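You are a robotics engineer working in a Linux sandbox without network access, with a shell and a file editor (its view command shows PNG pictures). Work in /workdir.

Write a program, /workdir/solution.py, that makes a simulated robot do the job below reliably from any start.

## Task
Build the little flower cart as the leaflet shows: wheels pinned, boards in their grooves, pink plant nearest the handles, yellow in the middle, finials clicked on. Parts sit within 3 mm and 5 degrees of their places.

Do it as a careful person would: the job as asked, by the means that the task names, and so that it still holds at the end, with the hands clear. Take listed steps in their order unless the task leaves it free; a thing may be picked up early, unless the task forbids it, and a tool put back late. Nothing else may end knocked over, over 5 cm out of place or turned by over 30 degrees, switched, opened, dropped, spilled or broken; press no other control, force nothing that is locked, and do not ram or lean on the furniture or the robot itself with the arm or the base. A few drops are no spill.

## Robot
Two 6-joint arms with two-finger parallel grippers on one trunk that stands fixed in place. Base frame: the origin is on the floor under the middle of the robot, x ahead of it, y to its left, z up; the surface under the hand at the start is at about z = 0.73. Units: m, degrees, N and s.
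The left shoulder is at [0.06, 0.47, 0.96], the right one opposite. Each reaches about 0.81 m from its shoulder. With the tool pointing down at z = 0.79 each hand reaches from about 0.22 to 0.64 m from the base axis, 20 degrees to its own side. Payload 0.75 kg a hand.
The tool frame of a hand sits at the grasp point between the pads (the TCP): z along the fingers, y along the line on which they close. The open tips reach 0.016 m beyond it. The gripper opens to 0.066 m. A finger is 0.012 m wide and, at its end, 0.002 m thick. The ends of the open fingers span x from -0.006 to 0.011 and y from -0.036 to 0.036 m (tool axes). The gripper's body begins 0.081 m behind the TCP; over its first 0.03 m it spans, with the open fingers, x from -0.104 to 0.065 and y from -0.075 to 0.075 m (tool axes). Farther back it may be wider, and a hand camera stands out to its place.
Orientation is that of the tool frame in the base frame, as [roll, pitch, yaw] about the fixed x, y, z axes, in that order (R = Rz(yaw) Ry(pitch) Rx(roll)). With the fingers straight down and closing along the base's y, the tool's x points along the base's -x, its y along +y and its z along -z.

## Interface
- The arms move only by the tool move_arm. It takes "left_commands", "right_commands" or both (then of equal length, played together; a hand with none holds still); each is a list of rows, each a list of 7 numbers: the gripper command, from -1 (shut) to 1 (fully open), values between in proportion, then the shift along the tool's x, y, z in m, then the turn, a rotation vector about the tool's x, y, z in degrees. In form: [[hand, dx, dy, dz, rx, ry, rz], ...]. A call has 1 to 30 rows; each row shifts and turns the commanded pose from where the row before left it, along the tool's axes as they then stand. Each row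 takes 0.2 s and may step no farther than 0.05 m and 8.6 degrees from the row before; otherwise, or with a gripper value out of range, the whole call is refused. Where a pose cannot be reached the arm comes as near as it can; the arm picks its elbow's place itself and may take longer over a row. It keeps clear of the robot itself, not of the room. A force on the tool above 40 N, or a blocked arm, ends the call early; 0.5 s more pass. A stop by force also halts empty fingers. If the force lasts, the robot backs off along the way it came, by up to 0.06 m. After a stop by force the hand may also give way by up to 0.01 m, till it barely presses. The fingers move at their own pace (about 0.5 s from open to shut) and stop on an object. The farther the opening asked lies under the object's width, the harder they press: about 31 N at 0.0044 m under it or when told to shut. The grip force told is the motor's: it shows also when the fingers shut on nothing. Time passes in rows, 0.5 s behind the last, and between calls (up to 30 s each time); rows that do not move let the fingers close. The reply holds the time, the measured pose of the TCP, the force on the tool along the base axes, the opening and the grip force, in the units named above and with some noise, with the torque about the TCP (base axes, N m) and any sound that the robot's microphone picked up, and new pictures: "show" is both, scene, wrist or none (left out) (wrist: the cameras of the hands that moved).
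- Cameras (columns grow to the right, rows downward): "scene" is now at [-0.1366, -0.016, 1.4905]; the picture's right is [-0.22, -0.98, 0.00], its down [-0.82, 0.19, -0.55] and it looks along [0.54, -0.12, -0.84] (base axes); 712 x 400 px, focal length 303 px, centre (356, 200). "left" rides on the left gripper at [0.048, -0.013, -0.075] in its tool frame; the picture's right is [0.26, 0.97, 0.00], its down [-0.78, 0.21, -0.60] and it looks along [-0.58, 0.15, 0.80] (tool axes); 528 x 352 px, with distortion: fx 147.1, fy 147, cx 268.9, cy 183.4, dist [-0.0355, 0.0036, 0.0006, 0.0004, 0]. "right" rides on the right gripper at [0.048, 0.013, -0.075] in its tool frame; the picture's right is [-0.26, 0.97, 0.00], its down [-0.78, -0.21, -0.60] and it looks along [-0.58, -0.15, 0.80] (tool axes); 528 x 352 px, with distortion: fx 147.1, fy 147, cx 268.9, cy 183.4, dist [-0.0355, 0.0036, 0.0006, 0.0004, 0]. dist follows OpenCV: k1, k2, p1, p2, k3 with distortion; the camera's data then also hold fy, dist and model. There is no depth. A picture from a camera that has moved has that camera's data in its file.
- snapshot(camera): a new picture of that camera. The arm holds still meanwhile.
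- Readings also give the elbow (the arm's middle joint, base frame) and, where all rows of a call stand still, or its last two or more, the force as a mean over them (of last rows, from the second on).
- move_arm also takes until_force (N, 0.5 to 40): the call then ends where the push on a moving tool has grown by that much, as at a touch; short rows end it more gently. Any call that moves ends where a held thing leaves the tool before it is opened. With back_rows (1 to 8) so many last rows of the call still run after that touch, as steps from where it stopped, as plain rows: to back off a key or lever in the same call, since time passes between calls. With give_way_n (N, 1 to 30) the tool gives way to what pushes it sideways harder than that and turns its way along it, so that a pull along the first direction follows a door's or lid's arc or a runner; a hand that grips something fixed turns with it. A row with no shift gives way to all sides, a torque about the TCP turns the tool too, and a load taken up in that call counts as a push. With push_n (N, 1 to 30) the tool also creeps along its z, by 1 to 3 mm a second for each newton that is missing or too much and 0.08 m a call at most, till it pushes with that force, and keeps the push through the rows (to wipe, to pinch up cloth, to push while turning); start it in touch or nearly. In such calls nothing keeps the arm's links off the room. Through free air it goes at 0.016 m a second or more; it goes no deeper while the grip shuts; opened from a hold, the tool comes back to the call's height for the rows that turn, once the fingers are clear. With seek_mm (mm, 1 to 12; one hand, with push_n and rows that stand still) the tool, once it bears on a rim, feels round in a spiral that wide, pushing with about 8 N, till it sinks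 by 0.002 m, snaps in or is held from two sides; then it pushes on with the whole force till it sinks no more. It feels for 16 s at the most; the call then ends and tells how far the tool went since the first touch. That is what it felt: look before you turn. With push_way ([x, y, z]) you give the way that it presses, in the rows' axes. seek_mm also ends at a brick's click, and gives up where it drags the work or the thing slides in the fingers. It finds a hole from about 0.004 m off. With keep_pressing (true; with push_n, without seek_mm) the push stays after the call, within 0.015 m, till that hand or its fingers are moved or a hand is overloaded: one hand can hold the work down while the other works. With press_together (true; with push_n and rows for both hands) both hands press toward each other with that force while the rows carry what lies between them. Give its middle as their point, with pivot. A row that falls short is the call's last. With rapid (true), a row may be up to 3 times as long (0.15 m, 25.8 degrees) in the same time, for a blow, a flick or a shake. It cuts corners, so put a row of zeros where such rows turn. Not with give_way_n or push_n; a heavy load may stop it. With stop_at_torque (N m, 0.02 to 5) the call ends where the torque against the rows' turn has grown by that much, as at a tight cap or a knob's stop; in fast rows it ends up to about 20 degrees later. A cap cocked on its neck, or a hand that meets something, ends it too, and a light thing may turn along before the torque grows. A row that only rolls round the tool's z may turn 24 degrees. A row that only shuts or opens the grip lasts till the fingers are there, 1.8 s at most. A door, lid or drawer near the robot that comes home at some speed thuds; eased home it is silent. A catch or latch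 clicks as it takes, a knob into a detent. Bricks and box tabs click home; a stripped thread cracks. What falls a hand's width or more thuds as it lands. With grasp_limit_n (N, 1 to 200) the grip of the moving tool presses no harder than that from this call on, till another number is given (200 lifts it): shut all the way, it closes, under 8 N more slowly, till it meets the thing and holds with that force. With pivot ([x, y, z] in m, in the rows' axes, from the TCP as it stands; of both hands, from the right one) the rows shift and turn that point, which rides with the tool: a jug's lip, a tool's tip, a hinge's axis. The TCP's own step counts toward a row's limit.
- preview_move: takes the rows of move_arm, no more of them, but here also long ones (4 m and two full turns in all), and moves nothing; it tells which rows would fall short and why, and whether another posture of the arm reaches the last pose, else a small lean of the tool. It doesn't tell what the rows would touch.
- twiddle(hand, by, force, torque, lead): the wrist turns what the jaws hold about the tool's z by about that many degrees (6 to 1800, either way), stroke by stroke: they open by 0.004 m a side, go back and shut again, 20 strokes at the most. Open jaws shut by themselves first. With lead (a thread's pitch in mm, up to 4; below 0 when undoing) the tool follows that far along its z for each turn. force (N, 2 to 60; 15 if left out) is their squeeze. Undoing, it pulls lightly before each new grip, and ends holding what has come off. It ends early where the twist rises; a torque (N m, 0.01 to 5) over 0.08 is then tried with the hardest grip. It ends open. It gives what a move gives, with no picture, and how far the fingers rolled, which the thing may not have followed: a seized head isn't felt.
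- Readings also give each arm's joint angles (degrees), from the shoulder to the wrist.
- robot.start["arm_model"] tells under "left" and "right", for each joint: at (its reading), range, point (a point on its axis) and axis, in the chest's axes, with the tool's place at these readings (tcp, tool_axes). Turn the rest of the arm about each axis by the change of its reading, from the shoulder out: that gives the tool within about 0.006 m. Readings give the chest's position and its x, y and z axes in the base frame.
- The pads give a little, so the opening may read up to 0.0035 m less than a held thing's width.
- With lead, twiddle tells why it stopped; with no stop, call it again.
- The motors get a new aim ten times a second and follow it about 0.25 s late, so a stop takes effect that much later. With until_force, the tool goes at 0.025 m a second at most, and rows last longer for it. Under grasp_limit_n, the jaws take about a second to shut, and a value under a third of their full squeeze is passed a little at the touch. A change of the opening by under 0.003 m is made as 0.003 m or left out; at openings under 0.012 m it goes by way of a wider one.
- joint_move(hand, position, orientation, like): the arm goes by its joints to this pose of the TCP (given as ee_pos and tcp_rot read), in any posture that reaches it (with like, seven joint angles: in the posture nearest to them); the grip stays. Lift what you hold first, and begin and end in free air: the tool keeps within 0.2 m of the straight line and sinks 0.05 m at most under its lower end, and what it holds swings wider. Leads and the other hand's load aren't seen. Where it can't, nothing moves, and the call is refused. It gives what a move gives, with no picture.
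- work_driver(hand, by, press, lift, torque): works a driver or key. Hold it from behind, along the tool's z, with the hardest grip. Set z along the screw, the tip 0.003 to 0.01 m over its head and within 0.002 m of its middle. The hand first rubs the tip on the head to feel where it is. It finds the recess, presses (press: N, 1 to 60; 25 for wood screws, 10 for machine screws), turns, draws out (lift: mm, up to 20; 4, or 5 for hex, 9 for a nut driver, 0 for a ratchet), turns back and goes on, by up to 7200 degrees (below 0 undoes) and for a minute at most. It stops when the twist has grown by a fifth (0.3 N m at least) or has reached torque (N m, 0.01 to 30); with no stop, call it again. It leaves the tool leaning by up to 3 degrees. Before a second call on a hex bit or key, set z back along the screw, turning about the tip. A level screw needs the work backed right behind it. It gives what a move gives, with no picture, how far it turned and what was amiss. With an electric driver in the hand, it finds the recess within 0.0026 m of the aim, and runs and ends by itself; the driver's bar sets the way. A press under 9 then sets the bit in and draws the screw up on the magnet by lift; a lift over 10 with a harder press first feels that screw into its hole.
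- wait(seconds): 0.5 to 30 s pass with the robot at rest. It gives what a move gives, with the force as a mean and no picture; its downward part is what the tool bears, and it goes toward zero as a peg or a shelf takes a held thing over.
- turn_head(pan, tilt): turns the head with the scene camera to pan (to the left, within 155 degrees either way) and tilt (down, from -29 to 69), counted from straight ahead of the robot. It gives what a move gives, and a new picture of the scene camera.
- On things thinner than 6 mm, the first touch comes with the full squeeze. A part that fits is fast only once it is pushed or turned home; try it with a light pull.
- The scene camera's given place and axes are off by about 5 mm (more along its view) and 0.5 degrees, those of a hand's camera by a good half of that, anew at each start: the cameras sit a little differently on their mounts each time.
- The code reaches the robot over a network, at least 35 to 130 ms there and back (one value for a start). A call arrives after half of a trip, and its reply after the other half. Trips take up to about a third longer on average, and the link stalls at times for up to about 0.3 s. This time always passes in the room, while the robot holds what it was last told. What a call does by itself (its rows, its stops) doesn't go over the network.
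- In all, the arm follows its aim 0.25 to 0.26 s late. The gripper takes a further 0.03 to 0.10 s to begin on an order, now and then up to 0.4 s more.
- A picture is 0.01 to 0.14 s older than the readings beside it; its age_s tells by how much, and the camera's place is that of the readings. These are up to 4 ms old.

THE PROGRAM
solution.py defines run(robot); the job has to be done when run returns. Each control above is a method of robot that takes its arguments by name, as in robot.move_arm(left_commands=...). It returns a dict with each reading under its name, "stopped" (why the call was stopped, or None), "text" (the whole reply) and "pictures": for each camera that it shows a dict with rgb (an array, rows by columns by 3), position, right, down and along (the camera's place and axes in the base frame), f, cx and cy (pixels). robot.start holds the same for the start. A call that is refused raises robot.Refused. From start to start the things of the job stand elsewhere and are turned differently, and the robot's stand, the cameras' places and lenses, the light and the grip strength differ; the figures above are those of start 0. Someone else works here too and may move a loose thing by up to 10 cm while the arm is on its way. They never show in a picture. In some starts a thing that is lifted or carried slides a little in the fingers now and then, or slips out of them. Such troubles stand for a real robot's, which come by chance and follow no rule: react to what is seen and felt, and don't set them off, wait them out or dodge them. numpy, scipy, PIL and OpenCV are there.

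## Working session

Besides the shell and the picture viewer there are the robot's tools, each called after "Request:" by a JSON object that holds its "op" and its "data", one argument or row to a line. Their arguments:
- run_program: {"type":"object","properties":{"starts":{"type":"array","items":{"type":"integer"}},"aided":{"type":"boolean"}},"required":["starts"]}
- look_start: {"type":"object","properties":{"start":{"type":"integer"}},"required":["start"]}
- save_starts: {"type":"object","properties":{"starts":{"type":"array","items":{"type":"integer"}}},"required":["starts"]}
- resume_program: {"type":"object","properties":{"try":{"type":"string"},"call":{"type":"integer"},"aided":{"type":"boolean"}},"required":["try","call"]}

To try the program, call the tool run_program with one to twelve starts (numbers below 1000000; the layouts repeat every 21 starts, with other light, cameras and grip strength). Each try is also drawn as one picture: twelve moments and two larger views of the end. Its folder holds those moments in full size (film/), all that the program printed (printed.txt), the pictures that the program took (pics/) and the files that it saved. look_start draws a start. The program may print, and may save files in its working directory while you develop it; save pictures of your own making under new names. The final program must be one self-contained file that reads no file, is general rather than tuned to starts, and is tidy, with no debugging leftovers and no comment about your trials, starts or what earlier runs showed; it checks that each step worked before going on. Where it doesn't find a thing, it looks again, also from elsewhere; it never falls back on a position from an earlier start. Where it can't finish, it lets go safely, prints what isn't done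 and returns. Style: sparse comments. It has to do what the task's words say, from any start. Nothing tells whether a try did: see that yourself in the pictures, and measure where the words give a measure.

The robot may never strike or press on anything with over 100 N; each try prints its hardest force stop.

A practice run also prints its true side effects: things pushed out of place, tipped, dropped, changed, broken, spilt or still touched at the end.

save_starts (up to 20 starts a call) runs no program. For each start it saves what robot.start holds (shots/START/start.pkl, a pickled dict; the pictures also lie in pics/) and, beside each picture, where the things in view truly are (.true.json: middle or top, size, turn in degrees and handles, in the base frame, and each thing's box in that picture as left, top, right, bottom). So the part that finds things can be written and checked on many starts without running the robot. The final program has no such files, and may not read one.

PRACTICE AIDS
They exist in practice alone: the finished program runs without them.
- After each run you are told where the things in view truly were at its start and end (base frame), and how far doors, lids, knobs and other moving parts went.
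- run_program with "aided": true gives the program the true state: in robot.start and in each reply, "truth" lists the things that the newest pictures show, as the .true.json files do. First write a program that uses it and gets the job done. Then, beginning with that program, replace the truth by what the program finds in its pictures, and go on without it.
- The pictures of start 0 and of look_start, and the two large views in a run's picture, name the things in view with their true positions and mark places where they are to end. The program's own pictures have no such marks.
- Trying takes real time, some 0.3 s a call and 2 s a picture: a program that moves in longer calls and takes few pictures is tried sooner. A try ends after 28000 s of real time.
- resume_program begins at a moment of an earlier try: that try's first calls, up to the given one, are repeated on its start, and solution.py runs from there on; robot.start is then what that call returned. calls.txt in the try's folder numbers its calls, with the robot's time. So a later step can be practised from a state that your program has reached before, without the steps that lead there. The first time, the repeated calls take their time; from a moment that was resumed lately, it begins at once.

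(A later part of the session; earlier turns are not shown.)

```bash
cd /workdir && cat dev/55_plan.py dev/65_fit.py
```

```text
# ---------------------------------------------------------------- keeping clear of things

def beads(xs, ys, zs, r):
    """Balls (x, y, z, r) that line the faces of a box given in mm."""
    grids = [np.linspace(lo + r, hi - r, int((hi - lo - 2 * r) / (1.6 * r)) + 2) for lo, hi in (xs, ys, zs)]
    points = np.array(list(itertools.product(*grids)))
    skin = ((points == points.min(0)) | (points == points.max(0))).any(1)
    return np.c_[points[skin], np.full(skin.sum(), r + 5)] * MM


def skin(shape, step, r):
    points = np.r_[shape.hull, shape.outline(EX, step)[0], shape.outline(EY, step)[0]]
    points = points[np.unique(np.round(points / step * 2), axis=0, return_index=True)[1]]
    return np.c_[points, np.full(len(points), r)]


def finger_beads(shape):
    tip = skin(Shape(shape.solids[:1]), 0.005, 0)
    tip[:, 3] = 0.001 + 0.05 * (PAD[2] - tip[:, 2])
    return np.r_[tip, skin(Shape([Block(BLACK, (-40, -24, 27, *ys), (-81, -24, 27, *ys)) for ys in
                                  [np.sign(shape.centre[1]) * np.array([6, 27])]]), 0.012, 0.005)]


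FINGER_BEADS = [finger_beads(shape) for shape in FINGERS]
PALM_BEADS = np.concatenate([beads(*sides, 11) for sides in PALM_BOXES] + [[(0, 0, z * MM, 0.046) for z in (-135, -165, -195)]])
OUTPOSTS = np.array([(3, -33, 16), (3, 33, 16), (0, -58, -45), (0, 58, -45), (0, -75, -90), (0, 75, -90), (-104, 0, -110),
                     (-70, 0, -135), (65, 0, -85), (-42, 0, -200), (42, 0, -200), (0, -42, -200), (0, 42, -200)]) * MM


def hand_beads(gap, load=None):
    """Balls that cover a hand opened so far, and its load (shape, pose in the tool)."""
    balls = [PALM_BEADS] + [b + (0, s * gap / 2, 0, 0) for s, b in zip((-1, 1), FINGER_BEADS)]
    if load:
        balls.append(skin(load[0], max(0.006, load[0].radius / 12), 0.001))
        balls[-1][:, :3] = put(load[1], balls[-1][:, :3])
    return np.concatenate(balls)


def gaps(bodies, points, radii):
    """The distance (up to 3 cm) from each ball to the bodies."""
    least = np.full(len(points), 0.03) + radii
    low, high = points.min(0) - least.max(), points.max(0) + least.max()
    for shape, T in bodies:
        centre = put(T, shape.centre)
        if np.linalg.norm(centre - np.clip(centre, low, high)) < shape.radius:
            local = put(inv(T), points)
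            k = np.flatnonzero(np.maximum(shape.low - local, local - shape.high).max(1) < least)
            least[k] = np.minimum(least[k], shape.distance(local[k]))
    return least - radii


class Room:
    """What one arm has to keep clear of. The other arm gets a wider berth, or the robot refuses to move."""

    def __init__(self, arm, without=(), more=(), alone=False):
        self.arm, world = arm, arm.world
        without = [arm, *without, *(world.arms if alone else ())]
        self.bodies = [(t.shape, t.pose()) for t in world.solids() if not any(map(t.rides_on, without))]
        self.bodies += [*more, *((shape, pose()) for shape in (BEYOND, *world.strangers)), *(() if alone else world.links(arm))]
        self.limbs = [body for body in self.bodies if body[0] in (PALM, LINK, *FINGERS)]

    def clearance(self, postures, balls):
        points, radii = [], []
        for q in postures:
            _, places, T = chain(self.arm.shoulder, q)
            points += [put(T, balls[:, :3]), np.linspace(places[2], places[3], 8)]
            radii += [balls[:, 3], np.full(8, 0.05)]
        points, radii = np.concatenate(points), np.concatenate(radii)
        return min((points[:, 2] - radii).min() - TABLE, gaps(self.bodies, points, radii).min(),
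                   gaps(self.limbs, points, radii + self.arm.world.berth).min())

    def between(self, a, b):
        n = int(max(np.linalg.norm((b - a) * LEVER) / 0.02, abs(b - a).max() / 6.5)) + 1
        return list(np.linspace(a, b, n + 1)[1:])

    def raised(self, q):
        """Postures like q with the hand backed off, higher up or drawn in."""
        _, places, T = chain(self.arm.shoulder, q)
        inward = unit((self.arm.shoulder - places[3]) * (1, 1, 0))
        shifts = [EZ * up + inward * back for up, back in ((0.05, 0), (0.05, 0.03), (0.11, 0.03), (0.11, 0.09), (0.18, 0.08), (0.22, 0.18))]
        for by in shifts + [-0.05 * T[:3, 2], 0.08 * inward]:
            p = solve(self.arm.shoulder, shifted(T, by))
            if p[2] > LOWEST[2] - 5:
                yield np.clip(np.r_[p[:3], q[3:] if abs(p[3] - q[3]) > 40 else p[3:]], LOWEST - 5, HIGHEST + 3)

    def route(self, goal, balls, effort):
        """Postures from here to the goal that keep well clear, or None. Trees are grown from both ends till they meet."""
        ends, rng = (self.arm.posture(), goal), np.random.default_rng(0)
        gap = [self.clearance([q], balls) for q in ends]

        def far(a, b):
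            return np.linalg.norm((a - b) * LEVER)

        def free(a, b):
            steps = self.between(a, b)
            return all(self.clearance([q], balls) > min(0.02, *(g - 0.002 + 0.08 * far(q, end) for end, g in zip(ends, gap)))
                       for _, q in sorted(enumerate(steps), key=lambda step: (step[0] * 0.618 + 0.5) % 1))

        trees = [[[end]] + [[end, q] for q in self.raised(end) if free(end, q)] for end in ends]
        pairs = sorted(itertools.product(*trees), key=lambda pair: sum(map(far, pair[0] + pair[1][:0:-1], pair[0][1:] + pair[1][::-1])))
        for i in range(effort):
            for out, back in pairs:
                if free(out[-1], back[-1]):
                    way, postures = out + back[::-1], []
                    while len(way) > 1:
                        k = next(k for k in range(len(way) - 1, 0, -1) if k == 1 or free(way[0], way[k]))
                        postures, way = postures + self.between(way[0], way[k]), way[k:]
                    return postures
            mine, others, pairs = trees[i % 2], trees[1 - i % 2], []
            twig = mine[int(len(mine) * rng.random() ** 0.6)]
            q = twig[-1] + rng.random() * (rng.normal(size=6) * (12, 12, 18, 20, 18, 30) + (0, -10, 5, 0, 0, 0) + 0.2 * (ends[1 - i % 2] - twig[-1]))
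            q = np.clip(q, LOWEST, HIGHEST)
            if chain(self.arm.shoulder, q)[1][3, 0] > 0.1 and free(twig[-1], q):
                mine.append(twig + [q])
                pairs = [(mine[-1], min(others, key=lambda other: far(other[-1], q)))[::1 - 2 * (i % 2)]]
        return None


# ---------------------------------------------------------------- ways to hold the parts

ROUGH = 5  # the least cost of a hold that is good only for moving a part about on the table


def pinch(point, closing, approach, depth):
    """The tool's pose with its fingertips `depth` mm beyond a point."""
    y, z = unit(closing), unit(approach)
    R = np.stack([cross(y, z), y, z], 1)
    return pose((np.array(point) + z * depth) * MM - R @ PAD, R)


class Grasp:
    """T is the tool's pose on the part. With skew, the fingers come at a slant and the part rights itself in them."""

    def __init__(self, T, width, spare, cost=0.0, skew=0):
        self.held, self.width, self.opening, self.skew = T, width * MM, min(width + spare, 66) * MM, skew
        self.T = T @ pose(PAD) @ pose(R=rx(skew)) @ pose(-PAD)
        self.cost, self.rough = cost + (skew / 14) ** 2, cost >= ROUGH


class Kind:
    """A sort of part: how it can lie, its grasps, the turns that leave it the same, and the points that go in first."""

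    def __init__(self, shape, rests, grasps=(), turns=(np.eye(3),), tips=()):
        self.shape, self.rests, self.grasps, self.tips = shape, rests, grasps, np.multiply(tips, MM)
        for g in grasps:
            points = put(inv(g.held), skin(shape, 0.008, 0)[:, :3])
            g.back = PAD[2] + 0.012 - points[np.linalg.norm(points[:, :2], axis=1) < 0.025, 2].min(initial=-0.012)
        self.turns, self.costs = np.array([pose(R=R) for R in turns]), np.array([g.cost for g in grasps])
        self.balanced = np.array([abs(put(g.held, PAD)[0]) < 0.06 for g in grasps], bool)
        self.fine = self.balanced & np.array([not g.rough for g in grasps], bool)
        taking, holding, self.backing = (np.reshape(poses, (-1, 1, 4, 4)) for poses in (
            [g.T for g in grasps], [g.held for g in grasps], [pose((0, 0, -g.back)) for g in grasps]))
        self.taking, self.holding = self.turns @ taking, self.turns @ holding


def leaning(point, width, spare, depth, tilts, cost=0.0, skews=(0,), turned=np.eye(3), blind=0.25):
    """Pinches from above; `blind` is the cost of a tilt that puts the camera right over the part."""
    return [Grasp(pinch(point, turned @ EY, turned @ ry(tilt) @ -EZ, depth), width, spare, cost + blind * max(1 - abs(tilt - 30) / 35, 0), skew)
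            for tilt in tilts for skew in skews]


def end_on(low, high):
    return Grasp(pinch((0, 0, (low + high) / 2), EZ, -EX, 2), high - low, 12, ROUGH)


ROUND, HALF, UPRIGHT = [rz(a) for a in range(0, 360, 10)], [rz(0), rz(180)], np.eye(3)
TILTS = (0, 15, -15, 30, -30, 42, -42, 55, -55)
ANY_TILT = [*range(-64, 65, 8), *(s * tilt for tilt in range(72, 150, 10) for s in (1, -1))]
SKEWS, STANDING = (0, 8, -8, 14, -14, 20, -20), [Rest(UPRIGHT, 360)]


def propped(tip, *angles):
    return [Rest(tip(angle), 360, 99) for angle in angles]


def board_kind(shape, off_middle, near_end):
    """Held by its faces; one that lies flat is first taken by its edges."""
    grasps = [g for x in (0, off_middle, -off_middle) for g in leaning((x, 0, 12), 6, 18, 4, TILTS[:7], (x * MM / shape.high[0]) ** 2 * 2)]
    grasps += [g for s in (1, -1) for g in leaning((s * near_end, 0, 0), 38, 14, 1.2, TILTS[:5], 1, (0, 14, -14), rx(90))]
    return Kind(shape, [Rest(rx(90), 180), Rest(UPRIGHT, 180, 15), *propped(rx, 30, 60), *propped(lambda a: ry(a) @ rx(90), 15)], grasps, HALF + [R @ rx(180) for R in HALF],
                [(s * shape.high[0] / MM, 0, -19) for s in (-1, 1)])


KINDS = {
    'wheel rack': Kind(WHEEL_RACK, STANDING, [g for a in (0, 180) for g in leaning((-30, 0, 22), 51, 5, 1, TILTS[:7], turned=rz(a))]
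                       + [g for a in (0, 180) for x in (-26, -45, -64) for y in (-42.2, 42.2)
                          for g in leaning((x, y, 22), 15.5, 6, 1, TILTS[:7], 0.5, (0, 14, -14, 22, -22, 30, -30), rz(a))]),
    'board rack': Kind(BOARD_RACK, STANDING),
    'chassis': Kind(CHASSIS, STANDING, [g for x in (-26.5, 26.5) for a in (90, -90)
                                        for g in leaning((x, 0, 60), 17, 18, 1, TILTS[:7], turned=rz(a))]),
    'wheel': Kind(WHEEL, [Rest(UPRIGHT, 1, 20), Rest(rx(90), 180), *propped(rx, 25, 45, 68)],
                  [Grasp(pinch((33, 0, 0), EZ, -EX, 2.5), 8, 18, skew=s) for s in SKEWS[:5]]
                  + leaning((0, 0, 9.5), 23, 15, 5, TILTS[:7], 9),
                  ROUND + [R @ rx(180) for R in ROUND], [(0, 0, -11), (0, 0, 11)]),
    'linch pin': Kind(PIN, [Rest(ry(90), 360), Rest(rx(180), 1, 30)],
                      leaning((0, 0, 9), 12, 10, 2, ANY_TILT, blind=2) + [end_on(-18.5, 16.5)]
                      + [g for a in (40, -40, 140, -140) for g in leaning((0, 0, 8), 18.5, 10, 2, (37, -37, 50, -50), ROUGH, turned=rx(a) @ ry(90))],
                      ROUND, [(0, 0, -19)]),
    'side board': board_kind(SIDE_BOARD, 25, 45),
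    'tail board': board_kind(TAIL_BOARD, 20, 28),
    'pole': Kind(POLE, [Rest(UPRIGHT, 1, 20), Rest(ry(90), 360), *propped(ry, 35, 65, 115)],
                 leaning((0, 0, 110), 10, 18, 4, TILTS) + leaning((0, 0, 80), 10, 14, 2, ANY_TILT, 1)
                 + [g for z in (15, 45, 120) for g in leaning((0, 0, z), 10, 10, 2, (90, 65, 115, -90, -65, -115), ROUGH)], ROUND, [(0, 0, 0)]),
    'canopy': Kind(CANOPY, [Rest(UPRIGHT, 180)],
                   [g for x in (0, 25, -25, 45, -45) for g in leaning((x, 0, 43), 18, 20, 1.5, TILTS[:7], (x / 50) ** 2, SKEWS)]
                   + [g for x in (65, -65, 95, -95) for g in leaning((x, 0, 43), 18, 16, 1, TILTS[:5], 0, (20, -20, 26, -26))],
                   HALF, [(-109, 0, 33), (109, 0, 33)]),
    'finial': Kind(FINIAL, [Rest(ry(81), 360), Rest(UPRIGHT, 1)],
                   leaning((0, 0, 3), 18, 12, 3, ANY_TILT) + [end_on(-12, 12)], ROUND, [(0, 0, -12)]),
    **{name + ' plant': Kind(shape, [Rest(UPRIGHT, 1), Rest(ry(90), 360, 12)],
                             leaning((0, 0, 38), 46, 20, 2, (*TILTS, 68, -68, 85, -85, 110, -110), blind=5), ROUND, [(0, 0, 0)])
       for name, shape in PLANTS.items()}}


class Slot:
    """A part's place on the chassis (mm). It goes in against the direction `out`, by `depth` from the first touch,
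    and finds its way in from `play` off; on its way there it keeps `clear` above that. It is home within `slack`."""

    def __init__(self, name, place, depth, play, clear=12, R=UPRIGHT, out=EZ, slack=1.8):
        self.name, self.T, self.out = name, pose(np.multiply(place, MM), R), out
        self.depth, self.play, self.clear, self.slack = depth * MM, play * MM, clear * MM, slack * MM
        self.part, self.fast, self.redone = None, False, 0

    def filled(self):
        return self.part is not None and self.part.parent is not None and not self.part.held()


def leaflet_steps():
    sides = (-1, 1)
    return [*(Slot('wheel', (40, s * 62.2, 39), 40.8, 3, 8, rx(90), s * EY, 0.8) for s in sides[::-1]),
            *(Slot('linch pin', (40, s * 80.8, 45), 19, 0.5) for s in sides),
            Slot('tail board', (-90, 0, 75), 34, 0.4, R=rz(90)),
            *(Slot('side board', (0, s * 42, 75), 34, 0.4) for s in sides),
            *(Slot(name + ' plant', (x, 0, 56), 8, 1.8, 45) for name, x in zip(PLANTS, (-53, 0, 53))),
            *(Slot('pole', (s * 109, 0, 56), 24, 1.5, 30) for s in sides),
            Slot('canopy', (0, 0, 153), 24, 1.8),
            *(Slot('finial', (s * 109, 0, 214), 8, 1.4, slack=2.8) for s in sides)]


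# ---------------------------------------------------------------- choosing arm and grasp

DRAGGED = EZ * MM


class Site:
    """A pose at which a part is taken or put; `out` is the shift that takes it clear of there.

    A hold far off the middle will do only where the part is dragged. The giver is the arm that holds it out.
    """

    def __init__(self, part, T, out, taking=False, slot=None, giver=None):
        self.part, self.T, self.out, self.slot, self.giver = part, T, out, slot, giver
        self.tools = T @ (part.kind.taking if taking else part.kind.holding)
        self.stops = np.array([self.tools, self.tools @ part.kind.backing, pose(out) @ self.tools])
        self.costs, self.checked = {}, set()

    def cost(self, arm):
        """For each grasp and turn; what the hand would hit counts only once it is checked."""
        if arm not in self.costs:
            self.costs[arm] = np.full(self.tools.shape[:2], np.inf)
            kind = self.part.kind
            apt = kind.fine if self.slot else kind.balanced | (self.out is DRAGGED)
            down = (self.tools[..., 2, 2] < -0.35) & apt[:, None] & (arm is not self.giver and arm.load in (None, self.part))
            self.costs[arm][down] = arm.strain(self.stops[:, down]).mean(0)
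        return self.costs[arm]

    def check(self, arm, g, turn):
        if (arm, g, turn) in self.checked:
            return True
        self.checked.add((arm, g, turn))
        part, grasp = self.part, self.part.kind.grasps[g]
        at, backed, lifted = arm.postures(self.stops[:, g, turn])
        itself = [(t.shape, self.T @ inv(part.pose()) @ t.pose()) for t in arm.world.solids()
                  if t.rides_on(part) and (t is not part or t.shape not in (CHASSIS, WHEEL) and self.out is not DRAGGED)]
        if self.giver:
            itself += self.giver.bodies(self.T @ inv(part.T))
        gap = min(Room(arm, [part], itself, True).clearance(np.linspace(at, backed, 3), hand_beads(grasp.opening)),
                  Room(arm, [part], (), True).clearance(np.linspace(at, lifted, 4)[1:], hand_beads(grasp.width)))
        self.costs[arm][g, turn] += np.inf if gap < -0.001 else (max(0.004 - gap, 0) / 0.003) ** 2
        return False


class InHand(Site):
    def __init__(self, arm):
        self.part, self.holder = arm.load, arm

    def cost(self, arm):
        return np.array([[0 if arm is self.holder and g is arm.grasp else np.inf] for g in self.part.kind.grasps])

    def check(self, arm, g, turn):
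        return True


class Move:
    """The cheapest way for an arm to bring a part from one site to another."""

    def __init__(self, arm, source, target):
        self.arm, self.source, self.target, self.part = arm, source, target, source.part
        kind, tables = self.part.kind, (source.cost(arm), target.cost(arm))
        costs = kind.costs + tables[0].min(1) + tables[1].min(1)
        self.g = costs.argmin()
        self.cost, self.grasp, self.picks = costs[self.g], kind.grasps[self.g], [t[self.g].argmin() for t in tables]
        self.turns = kind.turns[self.picks]

    def checked(self):
        return all(site.check(self.arm, self.g, turn) for site, turn in zip((self.source, self.target), self.picks))


def cheapest(arms, routes, limit=40):
    """The moves of the best among routes (extra cost, [(source, target), ...]), or None."""
    heap = sorted((extra, i) for i, (extra, _) in enumerate(routes))
    while heap:
        bound, i = heapq.heappop(heap)
        moves = [min((Move(arm, *leg) for arm in arms), key=lambda m: m.cost) for leg in routes[i][1]]
        cost = routes[i][0] + sum(m.cost for m in moves)
        if cost <= bound + 1e-9 and all(m.checked() for m in moves):
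            return moves
        if cost < limit:
            heapq.heappush(heap, (cost, i))
    return None


def viewpoints(arm, target, near, far):
    """Poses of the tool whose camera shows a point past the fingers, with the directions of view and the distances."""
    rng, n = np.random.default_rng(2), 10000
    R = Rotation.from_euler('ZYZ', rng.random((n, 3)) * (360, 75, 360) + (0, 105, 0), degrees=True).as_matrix()
    down, distance = rng.uniform(5, 62, n) * DEG, rng.uniform(near, far, n)
    ray = unit(np.c_[-np.sin(down), rng.uniform(-0.6, 0.6, n) * down, np.cos(down)])
    fingers = [(shape, pose((0, s * WIDEST / 2, 0))) for s, shape in zip((-1, 1), FINGERS)]
    past = np.min([gaps(fingers, arm.mount[:3, 3] + ray * d, 0.14 * d) for d in (0.05, 0.07, 0.09, 0.105)], 0) > 0
    tools = np.tile(np.eye(4), (n, 1, 1))
    tools[:, :3, :3] = R
    tools[:, :3, 3] = target - np.einsum('nij,nj->ni', R, arm.mount[:3, 3] + ray * distance[:, None])
    return tools[past], np.einsum('nij,nj->ni', R, ray)[past], distance[past]


# ---------------------------------------------------------------- putting a part into its place

class Fitting:
    """Brings the part that an arm holds into its slot. Places are told as shifts of the part's tips from home."""

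    def __init__(self, job, arm, slot, spin):
        self.job, self.arm, self.slot, self.part, self.cart = job, arm, slot, arm.load, job.cart
        self.base = job.canopy if slot.name == 'finial' else job.cart
        self.home = slot.T @ spin
        if self.base is not job.cart:
            self.home = pose((np.sign(self.base.T[0, 0] * slot.T[0, 3]) * 0.109, 0, 0.061), self.base.T[:3, :3].T) @ spin
        self.out, self.tips, self.cameras = slot.out, put(self.home, self.part.kind.tips), [arm]
        self.shifts = self.locate()

    def locate(self):
        return put(inv(self.base.pose()) @ self.part.pose(), self.part.kind.tips) - self.tips

    def across(self, shifts):
        return np.linalg.norm(shifts - (shifts @ self.out)[..., None] * self.out, axis=-1)

    def tool(self, shifts):
        shifts, span, middle = np.broadcast_to(shifts, self.tips.shape), self.tips[-1] - self.tips[0], self.tips.mean(0)
        d = np.r_[shifts.mean(0), cross(span, shifts[-1] - shifts[0]) / max(span @ span, 1e-9)]
        return self.base.pose() @ nudged(pose(middle), d) @ pose(-middle) @ self.home @ inv(self.part.T)

    def doubt(self):
        T, spread, out = self.part.pose(), self.part.doubt(self.base), self.base.pose()[:3, :3] @ self.out
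        tips = [(np.eye(3) - 0.6 * np.outer(out, out)) @ carried(T, pose(p))[:3] for p in put(T, self.part.kind.tips)]
        return np.sqrt(np.mean([np.trace(M @ spread @ M.T) for M in tips]))

    def watch(self):
        """Brings the free hand to where its camera tells most."""
        job, arm, other = self.job, self.arm, self.job.other(self.arm)
        tools = [self.tool(self.out * h) for h in (self.slot.depth, 0)] + [self.tool(0) @ pose((0, 0, -arm.grasp.back))]
        moving = [body for T in tools for body in arm.bodies(T)]
        target = put(self.base.pose(), self.tips.mean(0) + self.out * (self.slot.depth + 0.008))
        views = job.views(other, target, 0.1, 0.3, Room(other, more=moving), lambda ways: -2 * ways[:, 2])
        rated = [(job.foresee(other, q, (self.base, self.part), self.doubt) / 0.0001 + cost / 6, i) for i, (cost, q) in enumerate(views)]
        for rating, i in sorted(rated):
            helps = rating - views[i][0] / 6 < 0.85 * self.doubt() / 0.0001
            way = helps and job.route(other, views[i][1], moving, 60)
            if way:
                other.follow(way)
                self.cameras.append(other)
                return

    def measure(self, touched=False):
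        """Looks at the part and the cart. A touch may have shifted or tipped the cart and turned the part in the fingers."""
        self.arm.check_hold()
        self.cart.loosen(sigmas((2.5, 2.5, 0.5), (1.5, 0.7, 1.2)) if touched else ON_TABLE / 20)
        if touched:
            self.part.loosen(sigmas((0.5, 0.05, 0.5), (0.5, 2, 0.5)), PAD)
        seen, group = False, self.job.group(self.cart)
        for arm in self.cameras:
            sight = self.job.sight(arm)
            seen |= bool(sight.fit(*group, doubting=[self.cart]))
            sight.fit(self.part, doubting=[self.part])
        self.shifts = self.locate()
        if touched:
            self.cart.level()
        if not seen:
            self.cart.inspected = False
            raise Trouble('the cart is not where it was')

    def gates(self):
        """For each stage of the way in: the tips' shifts at the first touch, and the tips that touch."""
        mouth = np.tile(self.out * self.slot.depth, (len(self.tips), 1))
        if 'board' not in self.slot.name:
            return [(mouth, np.ones(len(mouth), bool))]
        along, lead = unit(self.tips[1] - self.tips[0]), 0.008 * self.out
        return [(mouth + 0.001 * along + [0 * lead, lead], np.array([True, False])),
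                (mouth - 0.0004 * along - [lead, 0 * lead], np.array([False, True]))]

    def entries(self, mouth, leading):
        """Taps the leading tips at the opening, farther and farther off the aim; yields whenever they go in."""
        arm, slot = self.arm, self.slot
        for attempt in range(24):
            aside = rz(137.5 * attempt)[:2, 0] * slot.play * 0.6 * np.sqrt(attempt % 12)
            goal = mouth + np.outer(leading, frame(self.out)[:, :2] @ aside)
            arm.glide(self.tool(goal + self.out * 0.004))
            self.measure()
            for again in range(6):
                for height in (0.004, 0.0027, 0.0014)[again == 0:]:
                    arm.glide(self.tool(goal + self.out * height))
                if self.across(self.locate() - goal)[leading].max() < max(slot.play / 2.5, 0.0003) * (1 + again / 4):
                    break
            for height in (-0.001, -0.004):
                arm.glide(self.tool(goal + self.out * height), free=False)
            self.measure(True)
            if ((self.shifts - mouth) @ self.out)[leading].max() < -0.002 and self.across(self.shifts - mouth)[leading].max() < 0.004:
                yield
        self.part.dropped = True
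        raise Trouble(f'the {slot.name} does not go in')

    def height(self):
        return (self.shifts @ self.out).max()

    def push_home(self):
        """Whether the part goes all the way in, or so far that it drops home when let go."""
        wheel, heights = self.slot.name == 'wheel', [np.inf, np.inf, self.height()]
        while heights[-1] > self.slot.slack:
            if len(heights) > 10 or heights[-3] - heights[-1] < 0.001 and not wheel:
                return heights[-1] < (0.0013 if wheel else 0.0035)
            self.arm.glide(self.tool(self.out * max(heights[-1] - 0.022, -0.0007 if wheel else 0.0004)), 0.005, False)
            self.measure(True)
            heights.append(self.height())
        return True

    def seat(self):
        """Takes the part to be in its slot: a wheel stays where it is on the axle, the others drop home."""
        axial = (self.shifts @ self.out).mean() if self.slot.name == 'wheel' else 0
        self.part.set(self.base, shifted(self.home, self.out * axial), sigmas(0.6, min(0.003 / self.part.shape.radius ** 2, 2)))
        return self.part.T

    def proud(self):
        return (self.locate() @ self.out).max() > self.slot.slack + 0.0009

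    def release(self):
        job, part, slot, seated = self.job, self.part, self.slot, self.seat()
        slot.part, slot.fast, part.last_seen = part, False, part.middle()
        job.let_go(self.arm)
        self.cart.loosen(ON_TABLE / 5)
        evidence = sum(job.look(arm, part).presence(part) for arm in self.cameras)
        job.park(job.other(self.arm))
        if (evidence < 0.15 or self.proud()) and not job.sits(part, self.base, seated):
            raise Trouble(f'the {slot.name} has not stayed in its place')
        if self.proud() and slot.redone < 2:
            slot.part, slot.redone = None, slot.redone + 1
            raise Trouble(f'the {slot.name} is not home')

    def run(self):
        self.part.loosen(sigmas((1, 0.05, 1), (0.3, 3, 0.3)), PAD)
        self.cart.loosen(ON_TABLE / 5)
        for rider in self.job.group(self.cart)[1:]:
            rider.loosen(sigmas(0.3, 0.2))
        self.job.look(self.arm, self.part)
        if self.doubt() > self.slot.play / 2.5:
            self.watch()
        self.measure()
        try:
            *first, last = (self.entries(*gate) for gate in self.gates())
            for entries in first:
                next(entries)
            if not any(self.push_home() for _ in itertools.islice(last, 4)):
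                self.part.dropped = True
                raise Trouble(f'the {self.slot.name} sticks')
        except Trouble:
            with contextlib.suppress(Trouble):
                if self.arm.load:
                    self.arm.check_hold()
                    self.arm.glide(self.tool(self.out * (self.slot.depth + self.slot.clear)), 0.005, False)
            if not self.arm.load and self.height() < self.slot.depth:
                self.seat()
            raise
        self.release()
```

```bash
cd /workdir && cat dev/60_eyes.py; cat dev/off.py dev/dryall.py
```

```text
# ---------------------------------------------------------------- finding and watching the parts

ON_TABLE = sigmas((10, 10, 0.1), (0.05, 0.05, 5))
RACKED = {'wheel rack': [(name, (x, y, z), R) for y in (-30, 30) for name, x, z, R in
                         (('wheel', -45, 52, rx(90)), ('pole', 65, 6, UPRIGHT), ('linch pin', 15, 27, UPRIGHT))],
          'board rack': [(name, (0, y, 25), UPRIGHT) for name, y in (('side board', -50), ('side board', 0), ('tail board', 50))]}


class Part(Thing):
    def __init__(self, world, name):
        self.kind, self.inspected, self.dropped, self.last_seen = KINDS[name], False, False, None
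        super().__init__(world, name, self.kind.shape)

    def middle(self):
        return put(self.pose(), self.shape.centre)

    def held(self):
        return isinstance(self.parent, Arm)

    def lose(self):
        self.last_seen = self.middle() if self.found() else self.last_seen
        self.parent, self.T, self.inspected = None, None, False

    def unsettle(self):
        if self.held():
            self.loosen(sigmas((3, 0.2, 3), (1, 9, 1)), PAD)
        elif self.dropped and not self.parent:
            self.loosen(sigmas(4, 6), self.middle())
        else:
            self.loosen(sigmas(1, min(0.1 / self.shape.radius, 2.5)) if self.parent else ON_TABLE / 2.5)

    def level(self):
        """Takes it as standing flat on the table again."""
        d = np.r_[0, 0, TABLE - self.T[2, 3], cross(self.T[:3, 2], EZ)]
        self.set(None, nudged(self.T, d), ON_TABLE / 10)


class Eyes:
    def __init__(self, robot):
        self.robot, self.world = robot, World()
        world = self.world
        self.arms = [Arm(world, robot, side) for side in ('left', 'right')]
        self.head = Thing(world, 'scene')
        Thing(world, 'plinth', PLINTH, T=pose((0, 0, TABLE)))
        self.leaflet = Thing(world, 'leaflet', LEAFLET, T=pose((0.76, 0.1, TABLE)))
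        self.racks = [Part(world, name) for name in RACKED]
        self.parts = [Part(world, name) for name in ('canopy', 'chassis', *(c + ' plant' for c in PLANTS), 'finial', 'finial')]
        (self.canopy, self.cart), self.slots = self.parts[:2], leaflet_steps()
        self.surveyed, self.chance = False, np.random.default_rng(0)
        for rack in self.racks:
            for name, place, R in RACKED[rack.name]:
                self.parts.append(Part(world, name))
                self.parts[-1].set(rack, pose(np.multiply(place, MM), R), sigmas((0.7, 0.7, 0.3), 1))

    def other(self, arm):
        return self.arms[arm is self.arms[0]]

    def loose(self):
        return [p for p in self.racks + self.parts if p.parent is None]

    def group(self, part):
        """A part with the larger things that ride on it."""
        return [part] + [p for p in self.parts if p is not part and p.rides_on(part) and p.shape.radius > 0.03]

    def route(self, arm, posture, more=(), effort=1500):
        return None if posture is None else Room(arm, more=more).route(posture, arm.beads(), effort)

    def go(self, arm, posture, more=()):
        way = self.route(arm, posture, more)
        if way is None:
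            raise Trouble(f'no free way for the {arm.side} arm')
        arm.follow(way)

    def park(self, arm, more=()):
        posture = arm.reach(pose(arm.shoulder * (1, 1.17, 1) + (0.24, 0, 0.09), ry(180)))
        if abs(posture - arm.posture()).max() > 5:
            self.go(arm, posture, more)
        arm.open_wide()

    def park_both(self, more=()):
        for arm in sorted(self.arms, key=lambda arm: arm.load is not None):
            self.park(arm, more)

    def sight(self, arm=None):
        camera = arm.camera if arm else self.head
        if arm:
            arm.call('wait', seconds=0.5)
        view = View(self.robot.snapshot(camera=camera.name)['pictures'][camera.name])
        if camera.T is None:
            camera.set(None, view.told, sigmas(5, 0.5))
        return Sight(self.world, camera, view)

    def look(self, arm, *parts):
        """A picture from a hand. The fingers and the larger things in it set the camera's place right."""
        sight = self.sight(arm)
        if not arm.load:
            sight.fit(*arm.fingers)
        marks = [p for p in self.racks + self.parts if p.found() and p.shape.radius > 0.03 and not any(map(p.rides_on, self.arms))]
        marks = marks and list(itertools.compress(marks, sight.trace(*marks).edges.seen > 6))
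        if marks:
            sight.fit(*marks, doubting=[arm, *marks])
        for part in self.loose():
            if part in sight.amiss and part.shape.radius > 0.09:
                self.find_anew(part, sight)
        for part in parts:
            if part not in sight.found:
                sight.fit(part, doubting=[part])
        return sight

    def places(self, part, sight, near=None, room=0.002, least=0):
        """Where a picture may show a part, clear of other things, as (quality, middle, [(pose, doubt), ...]).

        What was dropped may lie on or against another thing.
        """
        others, points = [p for p in self.racks + self.parts if p.found() and p is not part], skin(part.shape, 0.008, 0)[:, :3]
        riders, places = [(p.shape, p.T) for p in self.parts if p.parent is part], []
        supports = [(p, height) for p, height in zip((*self.racks, self.cart), (0.027, 0.018, 0.06)) if part.dropped and p in others]
        rests = [rest for rest in part.kind.rests if part.dropped or rest.cost < 40]
        for quality, T, rest in Search(sight).find([(part.shape, pose())] + riders, rests, near, least, supports):
            middle = put(T, part.shape.centre)
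            if all(gaps([(p.shape, p.pose())], middle[None], 0)[0] > (0.01 if p.name == part.name else room)
                   for p in others if p.name == part.name or not part.dropped):
                gap = gaps([(p.shape, p.pose()) for p in others], put(T, points), 0).min() if part.dropped else 1
                if gap < -0.01 or gap > 0.012 and rest.cost > 40:
                    continue
                if all(np.linalg.norm(place[1] - middle) > 0.012 for place in places):
                    places.append((quality, middle, []))
                best, _, rivals = min(places, key=lambda place: np.linalg.norm(place[1] - middle))
                if not rivals or quality > best - 0.25 and sight.camera is not self.head:
                    rivals.append((T, ON_TABLE + (gap < 0.012) * sigmas((0, 0, 8), (12, 12, 0))))
        return places

    def choose(self, part, sight, rivals):
        """Sets a part at that one of some (pose, doubt) which the edges bear out best; the first has an advantage."""
        def place(T, sigma):
            self.world.P = kept.copy()
            part.set(None, T, sigma)
            if part.shape.radius < 0.05:
                part.loosen(sigmas(0, (0, 0, 15)))
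                sight.assume(part, 0.06)
            return sight.trace(*self.group(part))

        if part in (self.cart, *self.racks):
            rivals = [(T @ pose(R=R), sigma) for T, sigma in rivals for R in HALF]
        kept = self.world.P
        first, *scores = self.scores = [place(*rival).run(1000).score if rivals[1:] else 0 for rival in rivals]
        place(*rivals[np.argmax([1.08 * first + 0.7, *scores])])

    def find(self, part, sight, near=None):
        """Searches a picture for a part on the table."""
        part.lose()
        close = sight.camera is not self.head
        for quality, _, rivals in self.places(part, sight, near, 0.002 if close else 0.01)[:3]:
            self.choose(part, sight, rivals[:6])
            fits = sight.fit(part)
            hidden, alike = sight.around(part) if part.shape.radius < 0.03 else (0, 0)
            if alike < 0.1 and (fits or not close) and sight.presence(part) + quality > (0.25 if close or not fits else 0.14):
                part.inspected = close and hidden < 0.2
                self.world.strangers = [s for s in self.world.strangers if s.distance(part.middle()[None])[0] > 0.005]
                return True
        part.T = None
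        return False

    def find_anew(self, part, sight):
        """Searches for a thing that seems to have shifted; it keeps its place unless another is found."""
        T = part.T
        if not self.find(part, sight):
            part.set(None, T, ON_TABLE / 2)

    def glance(self):
        """Checks from the head that the loose things are where they were, and searches for the others."""
        sight = self.sight()
        for part in self.loose():
            if part.found():
                presence, fit = sight.presence(part), sight.trace(*self.group(part)).run(300)
                if presence < -0.1 or fit.seen > 40 and fit.match < 0.45 and presence < 0.4:
                    part.lose()
                elif fit.seen > 40 and fit.match < 0.3:
                    self.find_anew(part, sight)
        for part in self.loose():
            if not part.found():
                self.find(part, sight)
        return sight

    def overview(self):
        self.park_both()
        sight = self.glance()
        self.world.strangers = Search(sight).strangers()
        return sight

    def views(self, arm, target, near, far, room, cost):
        """Postures with a free view of a point: the best for each of eight sides."""
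        tools, ways, distance = viewpoints(arm, target, near, far)
        cost = cost(ways) + arm.strain(tools) * 0.4 + distance / 0.03
        k = np.flatnonzero(cost < np.inf)
        if not len(k):
            return []
        points = np.einsum('nij,mj->nmi', tools[k, :3], np.c_[OUTPOSTS, np.ones(len(OUTPOSTS))]).reshape(-1, 3)
        gap = np.minimum(gaps(room.bodies, points, 0), points[:, 2] - TABLE).reshape(len(k), -1).min(1)
        k = k[gap > 0.022]
        sides, balls, found = np.arctan2(ways[k, 1], ways[k, 0]) // (np.pi / 4), hand_beads(WIDEST), []
        for side in np.unique(sides):
            for i in sorted(k[sides == side], key=cost.take)[:25]:
                free = cast(room.bodies, target - ways[i] * distance[i], ways[i:i + 1])[0][0] > distance[i] - 0.03
                if free and room.clearance([arm.postures(tools[i])], balls) > 0.015:
                    found.append((cost[i], arm.postures(tools[i])))
                    break
        return sorted(found, key=lambda view: view[0])

    def peer(self, point, arms=None, near=0.14, side=np.zeros(3)):
        """A look at a point from above, or rather from one side, with the hand that gets there best; None if none does."""
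        views = [(cost, i, posture) for i, arm in enumerate(self.arms) if arm in (arms or self.arms) and not arm.load
                 for cost, posture in self.views(arm, point, near, 0.3, Room(arm, alone=True), lambda ways: 6 * ways @ (EZ + side))]
        for _, i, posture in sorted(views, key=lambda view: view[0])[:3]:
            self.park(self.arms[1 - i])
            way = self.route(self.arms[i], posture)
            if way:
                self.arms[i].follow(way)
                self.arms[i].open_wide()
                return self.look(self.arms[i])
        return None

    def foresee(self, arm, posture, things, measure):
        """What a measure of doubt would come to after a picture of the things from this posture."""
        world, kept = self.world, (arm.q, arm.drift, self.world.P.copy(), None)
        arm.stands_at(chain(arm.shoulder, posture - arm.offsets)[2])
        for thing in things:
            Sight(world, arm.camera, arm.view).assume(thing)
        doubt = measure()
        arm.q, arm.drift, world.P, arm.known = kept
        return doubt

    def survey(self):
        self.park_both([(Shape([box(UNKNOWN, (200, 900), (-600, 600), (730, 900))]), pose())])
        self.robot.turn_head(pan=0, tilt=42)
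        self.leaflet.T = None
        sight = self.overview()
        found = Search(sight).find([(Shape([box(WHITE, (0, 3), (-210, 210), (0, 60))]), pose()), (LEAFLET, pose())], [Rest(UPRIGHT, 1)])
        found = [T[:3, 3] for _, T, _ in found if T[0, 3] > 0.68] + [(0.75, 0, TABLE)]
        self.leaflet.set(None, pose(found[0]), sigmas((15, 25, 0.1), (0.05, 2, 2)))
        sight.fit(self.leaflet)
        evidence = collections.Counter()
        for arm, rack in zip(self.arms, self.racks[::-1]):
            for thing, near in ((self.cart, 0.24), (rack, 0.2), (rack, 0.14)):
                sight = thing.found() and self.peer(thing.middle(), [arm], near)
                if sight:
                    self.shows(thing, sight, thing.middle())
                for part in self.racks + self.parts if sight else ():
                    if part.found() and (part in sight.found or part.parent in sight.found):
                        evidence[part] += sight.presence(part)
        for part, seen in evidence.items():
            part.inspected = seen > 0.3 and part.found()
            if part.parent and seen < -0.25:
                part.lose()
        for part in self.loose():
            with contextlib.suppress(Missing):
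                if not part.found():
                    self.inspect(part)
        self.surveyed = True

    def sits(self, part, holder, T, least=0.05):
        """Whether close looks show a part at T on a rack or on the cart."""
        part.set(holder, T, sigmas(1, 1.5))
        evidence = 0
        for side in (0 * EX, 0.7 * EY, -0.7 * EY):
            sight = self.peer(part.middle(), side=side)
            if sight:
                if part not in sight.found and part.shape.radius > 0.03:
                    sight.fit(part, doubting=[part])
                belied = part in sight.amiss and part not in sight.found
                evidence += min(sight.presence(part), -0.15 if belied else 1)
            if abs(evidence) > 0.3:
                break
        part.inspected = evidence > least
        if not part.inspected:
            part.parent = part.T = None
        return part.inspected

    def shows(self, part, sight, place):
        """Whether a close picture shows a part on the table near a place."""
        if part not in sight.found or sight.presence(part) < 0.3:
            return self.find(part, sight, place)
        if part in (self.cart, *self.racks):
            self.choose(part, sight, [(part.T, ON_TABLE / 4)])
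            sight.fit(*self.group(part))
        part.inspected = True
        return True

    def aslant(self, slope):
        return slope * rz(self.chance.uniform(0, 360))[:, 0]

    def borne_out(self, part, sight):
        """Whether a part that was dropped, and may be propped up anyhow, looks right from another side too."""
        for _ in range(3 * (part.dropped and part.shape.radius > 0.03)):
            place = part.middle()
            side = rz(110) @ unit((sight.eye() - place) * (1, 1, 0))
            sight = self.peer(place, near=0.13 + part.shape.radius * 0.6, side=0.7 * side)
            if not sight or (part in sight.found or sight.fit(part, doubting=[part])) and sight.presence(part) > 0.35:
                break
            if not self.find(part, sight, place):
                return False
        return True

    def lies(self, part, place):
        """Whether close looks show a part on the table near a place."""
        for slope in (0.1, 0.5):
            sight = self.peer(place, near=0.13 + part.shape.radius * 0.6, side=self.aslant(slope))
            if sight and self.shows(part, sight, place) and part.inspected:
                return self.borne_out(part, sight)
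        part.inspected = bool(sight) and part.found()
        return part.inspected

    def stowed(self, part):
        """Whether a missing part is in a free place of its rack, or in its slot if it was last seen there."""
        places = [(rack, pose(np.multiply(place, MM), R)) for rack in self.racks for name, place, R in RACKED[rack.name] if name == part.name]
        places += [(self.cart, slot.T) for slot in self.slots if slot.name == part.name and self.cart.found() and part.last_seen is not None
                   and np.linalg.norm(put(self.cart.pose(), slot.T[:3, 3]) - part.last_seen) < 0.03 + part.shape.radius]
        for holder, T in places:
            self.inspect(holder)
            taken = any(p.found() and p.name == part.name and np.linalg.norm((p.pose() - holder.pose() @ T)[:3, 3]) < 0.015 for p in self.parts)
            if not taken and self.sits(part, holder, T):
                return True
        return False

    def inspect(self, part):
        """Makes sure of a part from close by; searches for it if it is not there."""
        if part.held():
            return
        if part.parent:
            self.inspect(part.parent)
        if part.found() and (part.inspected or (self.sits(part, part.parent, part.T) if part.parent else self.lies(part, part.middle()))):
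            return
        hint = part.last_seen
        for attempt in range(2):
            sight = self.overview()
            if part.found() and self.lies(part, part.middle()):
                return
            part.lose()
            part.last_seen = hint
            if not attempt and hint is not None and self.stowed(part):
                return
        leads = [middle[:2] for _, middle, _ in self.places(part, sight, room=-0.003, least=-0.15)]
        places = lattice((0.3, 0.48, 0.66), (-0.2, -0.4, 0, 0.2, 0.4, 0.56))
        if hint is not None:
            leads, places = [hint[:2], *leads], sorted(places, key=lambda place: np.linalg.norm(place - hint[:2]))
        for place in [*leads[:5], *places]:
            sight = self.peer(np.r_[place, TABLE + 0.01], near=0.18, side=self.aslant(0.25))
            if sight and self.find(part, sight) and (self.borne_out(part, sight) if part.inspected else self.lies(part, part.middle())):
                return
            part.lose()
        part.last_seen = hint
        if not self.stowed(part):
            raise Missing(f'the {part.name} is not to be seen')
"""offline dry run: perfect servo, perfect vision"""
exec(open('/workdir/dev/lib.py').read())
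exec(open('/workdir/dev/wrap.py').read())
LAST=99; VERBOSE=0; SAVE_STATES=0; RESUME=HOOK=None; SAVE_CK=False; LOGF=sys.stdout
class Fake:
    Refused=Exception
    def __init__(s,n):
        s.start=pickle.load(open(f'/workdir/shots/{n}/start.pkl','rb')); s.r={k:v for k,v in s.start.items() if k!='pictures'}; s.r['stopped']=None; s.job=None; s.r['text']=''
    def set(s,side,T):
        a=[x for x in s.job.arms if x.side==side][0]; q=solve(a.shoulder,T)
        s.r[side+'_ee_pos']=T[:3,3]; s.r[side+'_tcp_rot']=Rotation.from_matrix(T[:3,:3]).as_euler('xyz',degrees=True); s.r[side+'_joint angles']=np.insert(q*a.signs,2,0)
    def sync(s,job):
        s.job=job
        for a in job.arms: s.set(a.side,chain(a.shoulder,a.q)[2]); s.r[a.side+'_finger_gap']=a.gap; a.reply=s.r
    def out(s,dt): s.r['time']+=dt; return dict(s.r)
    def joint_move(s,hand,position,orientation,like):
        s.set(hand,pose(position,Rotation.from_euler('xyz',orientation,degrees=True).as_matrix())); return s.out(0.9)
    def move_arm(s,**k):
        for side in ('left','right'):
            rows=k.get(side+'_commands'); T=told_pose(s.r,side)
            if rows is None: continue
            for r in rows: T=T@pose(r[1:4],turn(np.array(r[4:])*DEG))
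            s.set(side,T); g=(rows[-1][0]+1)*0.033
            s.r[side+'_finger_gap']=g if g>0 else s.width; n=len(rows)
        return s.out(0.7+0.2*n)
    def wait(s,seconds): return s.out(seconds)
    def turn_head(s,**k): return s.out(1)
    def snapshot(s,camera): return {'pictures':s.start['pictures']}
def dry():
    before(Job,'tug',lambda s,p,g,*a: note('TUG',p.name,mm((g-p.T)[:2,3])))
    Servo.lag=lambda s,q,w: np.zeros(6); Servo.learn=lambda *a: None
    def fit(s,*things,doubting=()):
        f=s.trace(*things); found=[t for t,n in zip(things,f.edges.seen) if n>5]
        if found: s.world.correct(f.J,f.noise,f.y,f.foreseen())
        s.found+=found; return found
    Sight.fit=fit; Sight.presence=lambda s,t: 0.6
    def find(s,part,sight,near=None): part.inspected=True; return True
    Eyes.find=find; Eyes.glance=lambda s: None; Eyes.overview=lambda s: s.park_both()
    def click(s): s.slots[-1].fast=s.slots[-2].fast=True
    f=Job.click_finials
    def cf(s):
        try: f(s)
        except Trouble as e:
            if 'clicked' not in str(e): raise
        click(s)
    cf.__name__='click_finials'; Job.click_finials=cf
    before(Job,'grip',lambda s,m: setattr(SPY.robot,'width',m.grasp.width))
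    global flush
    def flush():
        s=CUR['sight']; CUR['sight']=None
        if s is not None and VERBOSE: print('  @%d %s:'%(s.n,s.camera.name),' '.join(s.lines))
def checkpoint(run,step):
    global SPY
    SPY=Spy(Fake(0)); job=unpack(pickle.load(open(glob.glob(f'/workdir/runs/{run}*/ck{step:02d}.pkl')[0],'rb'))[2]); upgrade(job); SPY.robot.sync(job); return job
import re,ast
def layout(s):
    L=[]
    for f in glob.glob(f'/workdir/shots/{s}/pics/*.true.json')+glob.glob(f'/workdir/shots/{s}/*.true.json'):
        d=json.load(open(f)); L+=d if isinstance(d,list) else d.get('things',[])
    if s<10:
        for x in pickle.load(open(f'/workdir/runs/011_start{s}/log.pkl','rb')):
            for r in x:
                if isinstance(r,dict) and r.get('truth'): L+=r['truth']
    U=[]
    for t in L:
        if 'centre' in t and not any(u['name']==t['name'] and np.linalg.norm(np.subtract(u['centre'],t['centre']))<0.02 for u in U): U.append(t)
    return U
def from_truth(s):
    global SPY
    SPY=Spy(Fake(s)); job=Job(SPY); SPY.robot.sync(job); L=layout(s); get=lambda n:[t for t in L if t['name']==n]
    flat=lambda t:pose((*t['centre'][:2],TABLE),rz(t['yaw'])); sg=sigmas((1,1,0.1),(0.05,0.05,0.3)); miss=[]
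    job.canopy.set(None,flat(get('striped canopy')[0]),sg); job.cart.set(None,flat(get('cart chassis')[0])@pose((0.02,0,0)),sg)
    for p,c in zip(job.parts[2:5],PLANTS): p.set(None,flat(get(c+' potted plant')[0]),sg)
    F=get('ball finial')
    for p,t in zip(job.parts[5:7],F+[dict(centre=[0.6,0.5-0.1*i,0.739],yaw=50) for i in range(2)]): p.set(None,pose(t['centre'],rz(t['yaw']+180)@ry(81)),sg)
    W=get('wheel rack'); B=get('board rack'); wh=get('cart wheel'); po=get('canopy pole'); sb=get('side board'); tb=get('tail board')
    if W: T=flat(W[0])
    elif len(wh)==2: T=pose((*np.mean([t['centre'][:2] for t in wh],0),TABLE),rz(wh[0]['yaw']))@pose((0.045,0,0))
    elif len(po)==2: T=pose((*np.mean([t['centre'][:2] for t in po],0),TABLE),rz(po[0]['yaw']))@pose((-0.065,0,0))
    else: T=pose((0.58,-0.27,TABLE),rz(-88)); miss.append('W')
    job.racks[0].set(None,T,sg)
    if B: T=flat(B[0])
    elif tb: T=flat(tb[0])@pose((0,-0.05,0))
    elif len(sb)==2: T=pose((*np.mean([t['centre'][:2] for t in sb],0),TABLE),rz(sb[0]['yaw']))@pose((0,0.025,0))
    else: T=pose((0.47,0.31,TABLE),rz(-88)); miss.append('B')
    job.racks[1].set(None,T,sg)
    lying=[t for t in get('linch pin') if t['centre'][2]<0.745]; pins=[p for p in job.parts if p.name=='linch pin']
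    for p,t in zip(pins,lying): p.set(None,pose(t['centre'],rz(t['yaw'])@ry(90))@pose((0,0,0.0015)),sg)
    for p in job.parts+job.racks: p.inspected=True
    job.surveyed=True; job.world.strangers=[Shape([box(UNKNOWN,(527,600),np.array((-480,-424))+100*(s==5),(730,800))])]
    for a in job.arms:
        a.stands_at(pose(a.shoulder*(1,1.17,1)+(0.24,0,0.09),ry(180)))
        job.world.reset(a.k_offsets,np.eye(6)*(0.15*DEG)**2); job.world.reset(a.camera.k,np.diag(sigmas(0.4,0.15)**2))
    SPY.robot.sync(job); job.info='W %s lying %d finials %d %s'%(show(job.racks[0].T),len(lying),len(F),miss); return job
def picture(run,n):
    """the picture behind overlay number n"""
    d=(glob.glob(f'/workdir/runs/{run}')+glob.glob(f'/workdir/runs/{run}*'))[0]
    os_=sorted(int(f[-8:-4]) for f in glob.glob(d+'/o*.jpg')); ps=sorted(glob.glob(d+'/pics/*.png'),key=lambda f:int(os.path.basename(f).split('_')[0]))
    calls=[l.split() for l in open(d+'/calls.txt')]; snaps=[int(c[0]) for c in calls if c[-1]=='snapshot']
    k=len(snaps)-snaps.index(n); return load(ps[-k])
def sight_at(job,run,n,gap=None):
    v=picture(run,n); name=v.path.split('_')[-1][:-4]
    if name=='scene': s=Sight(job.world,job.head,v)
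    else:
        a=job.arms[name=='right']; a.stands_at(v.told@inv(a.mount))
        if gap is not None:
            a.gap=gap
            for sg,f in zip((-1,1),a.fingers): f.T=pose((0,sg*gap/2,0))
        s=Sight(job.world,a.camera,v)
    s.lines=[]; s.Es=[]; s.n=n; return s

def look_at(job,run,n,*parts,gap=0.066):
    s=sight_at(job,run,n,gap); job.sight=lambda arm=None: s; SPY.n=n; CUR['sight']=s
    if s.camera is not job.head: job.look(s.camera.parent,*parts)
    return s
exec(open('/workdir/dev/off.py').read())
import io,warnings; warnings.simplefilter('ignore')
dry(); V='-v' in sys.argv
for s in [int(a) for a in sys.argv[1:] if a.isdigit()]:
    job=from_truth(s); LOGF=io.StringIO(); t0=time.time(); err=''; cpu=[]
    while True:
        words,step=next(job.undone(),(0,None))
        if not step: break
        t=time.time()
        try: step()
        except Trouble as e: err='FAILED %s: %s'%(words,e); break
        cpu.append(round(time.time()-t))
    L=LOGF.getvalue().split('\n'); takes=[]
    for l in L:
        m=re.search(r'TAKE (.*) (left|right) cost (\S+) g\d+ skew (\S+) .* tilt (\d+) (\d+)',l)
        if m: takes.append('%s:%s%s'%(m[1][:2],m[2][0],m[3]))
        if 'TUG' in l: takes.append(l[l.index('TUG'):])
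        m=re.search(r'watch (\d) (\d+)',l)
        if m: takes[-1]+='' if m[1]=='2' else '!'
    print(s,err,'calls',SPY.n,'cpu',max(cpu),' '.join(takes),flush=True)
    if V: print('\n'.join(l for l in L if 'measure' not in l and 'touch' not in l))
```

```bash
cd /workdir && ls runs | tail -20 && grep -n "Trouble\|STEP\|TUG" runs/038_start10/log.txt | tail -40; cat runs/038_start10/printed.txt | tail -20; cat dev/h_drop.py
```

```text
035_start36
035_start37
035_start39
035_start42
035_start45
035_start50
035_start69
036_start0
036_start11
036_start14
036_start3
036_start5
036_start8
037_start8
038_start1
038_start10
038_start13
038_start16
038_start4
038_start7
1:#0 0s STEP 0 cpu 0
23:#41 106s STEP 1 cpu 15
45:#176 259s STEP 2 cpu 21
77:#282 388s STEP 3 cpu 29
128:#423 608s STEP 4 cpu 59
186:#638 893s STEP 6 cpu 113
232:#799 1096s STEP 7 cpu 129
278:#975 1308s STEP 8 cpu 144
310:#1090 1439s STEP 9 cpu 152
351:#1235 1615s STEP 10 cpu 162
403:#1402 1855s STEP 12 cpu 181
456:#1563 2126s STEP 13 cpu 205
479:#1648 2232s STEP 14 cpu 209
7 left arm: stopped in row 4 (left hand): the held thing left the tool; the commanded pose is now the measured one
12 no hand can get at the canopy
12 no hand can get at the canopy
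12 no hand can get at the canopy
12 no hand can get at the canopy
12 no hand can get at the canopy
12 no hand can get at the canopy
12 no hand can get at the canopy
SKIP 12 fitting a canopy no hand can get at the canopy
The flower cart is built.

# ---- test only: let each part fall once
ONLY = [0, 1, 2, 4, 5, 6, 7, 8, 10, 11, 12, 13]
CURSLOT, DROPPED, PENDING, SKIP, RNG = [None], set(), [None], set(), [None]
def fall(arm):
    PENDING[0] = None; note('DROP', arm.load.name, mm(arm.load.middle()))
    arm.jaws(min(arm.grasp.width + 0.008, WIDEST)); arm.call('wait', seconds=0.5); arm.jaws(0)
    raise Halted('test drop')
_take, _follow, _undone = Job.take, Arm.follow, Job.undone
def take(job, move):
    _take(job, move); slot = CURSLOT[0]
    if slot is not None and job.slots.index(slot) not in (6, 11) and id(slot) not in DROPPED and move.part.name == slot.name:
        DROPPED.add(id(slot))
        if RNG[0].random() < 0.3: fall(move.arm)
        PENDING[0] = move.arm
def follow(arm, postures):
    if PENDING[0] is arm and arm.load:
        _follow(arm, postures[:1 + int(RNG[0].random() ** 1.5 * (len(postures) - 1))]); fall(arm)
    _follow(arm, postures)
def undone(job):
    for words, action in _undone(job):
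        if isinstance(action, functools.partial):
            i = job.slots.index(action.args[0])
            if i in SKIP or i not in ONLY or i == 12 and SKIP & {10, 11} or i > 12 and not job.slots[12].filled(): continue
        elif action.__name__ in ('click_finials', 'check', 'put_rack_back'): continue
        yield words, action
def build(job):
    RNG[0] = np.random.default_rng(int(abs(SPY.start['pictures']['scene']['rgb'].astype(int).sum())))
    failures, troubled = collections.Counter(), False
    while True:
        words, action = next(job.undone(), ('', None))
        if action is None: return
        slot = CURSLOT[0] = action.args[0] if isinstance(action, functools.partial) else None
        i = job.slots.index(slot) if slot else -1
        if failures[i] > 6:
            if i < 0: return
            SKIP.add(i); note('SKIP', i, words); print('SKIP', i, words, LASTT[0]); job.give_up(); continue
        try:
            (job.recover if troubled and job.surveyed else action)(); troubled = False
        except (Trouble, ArithmeticError, ValueError) as trouble:
            if not isinstance(trouble, Trouble): note(traceback.format_exc())
            if str(trouble) != 'test drop': print(i, trouble)
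            failures[i] += 6 if isinstance(trouble, Missing) else 1; troubled = True
Job.take, Arm.follow, Job.undone, Job.build = take, follow, undone, build
```

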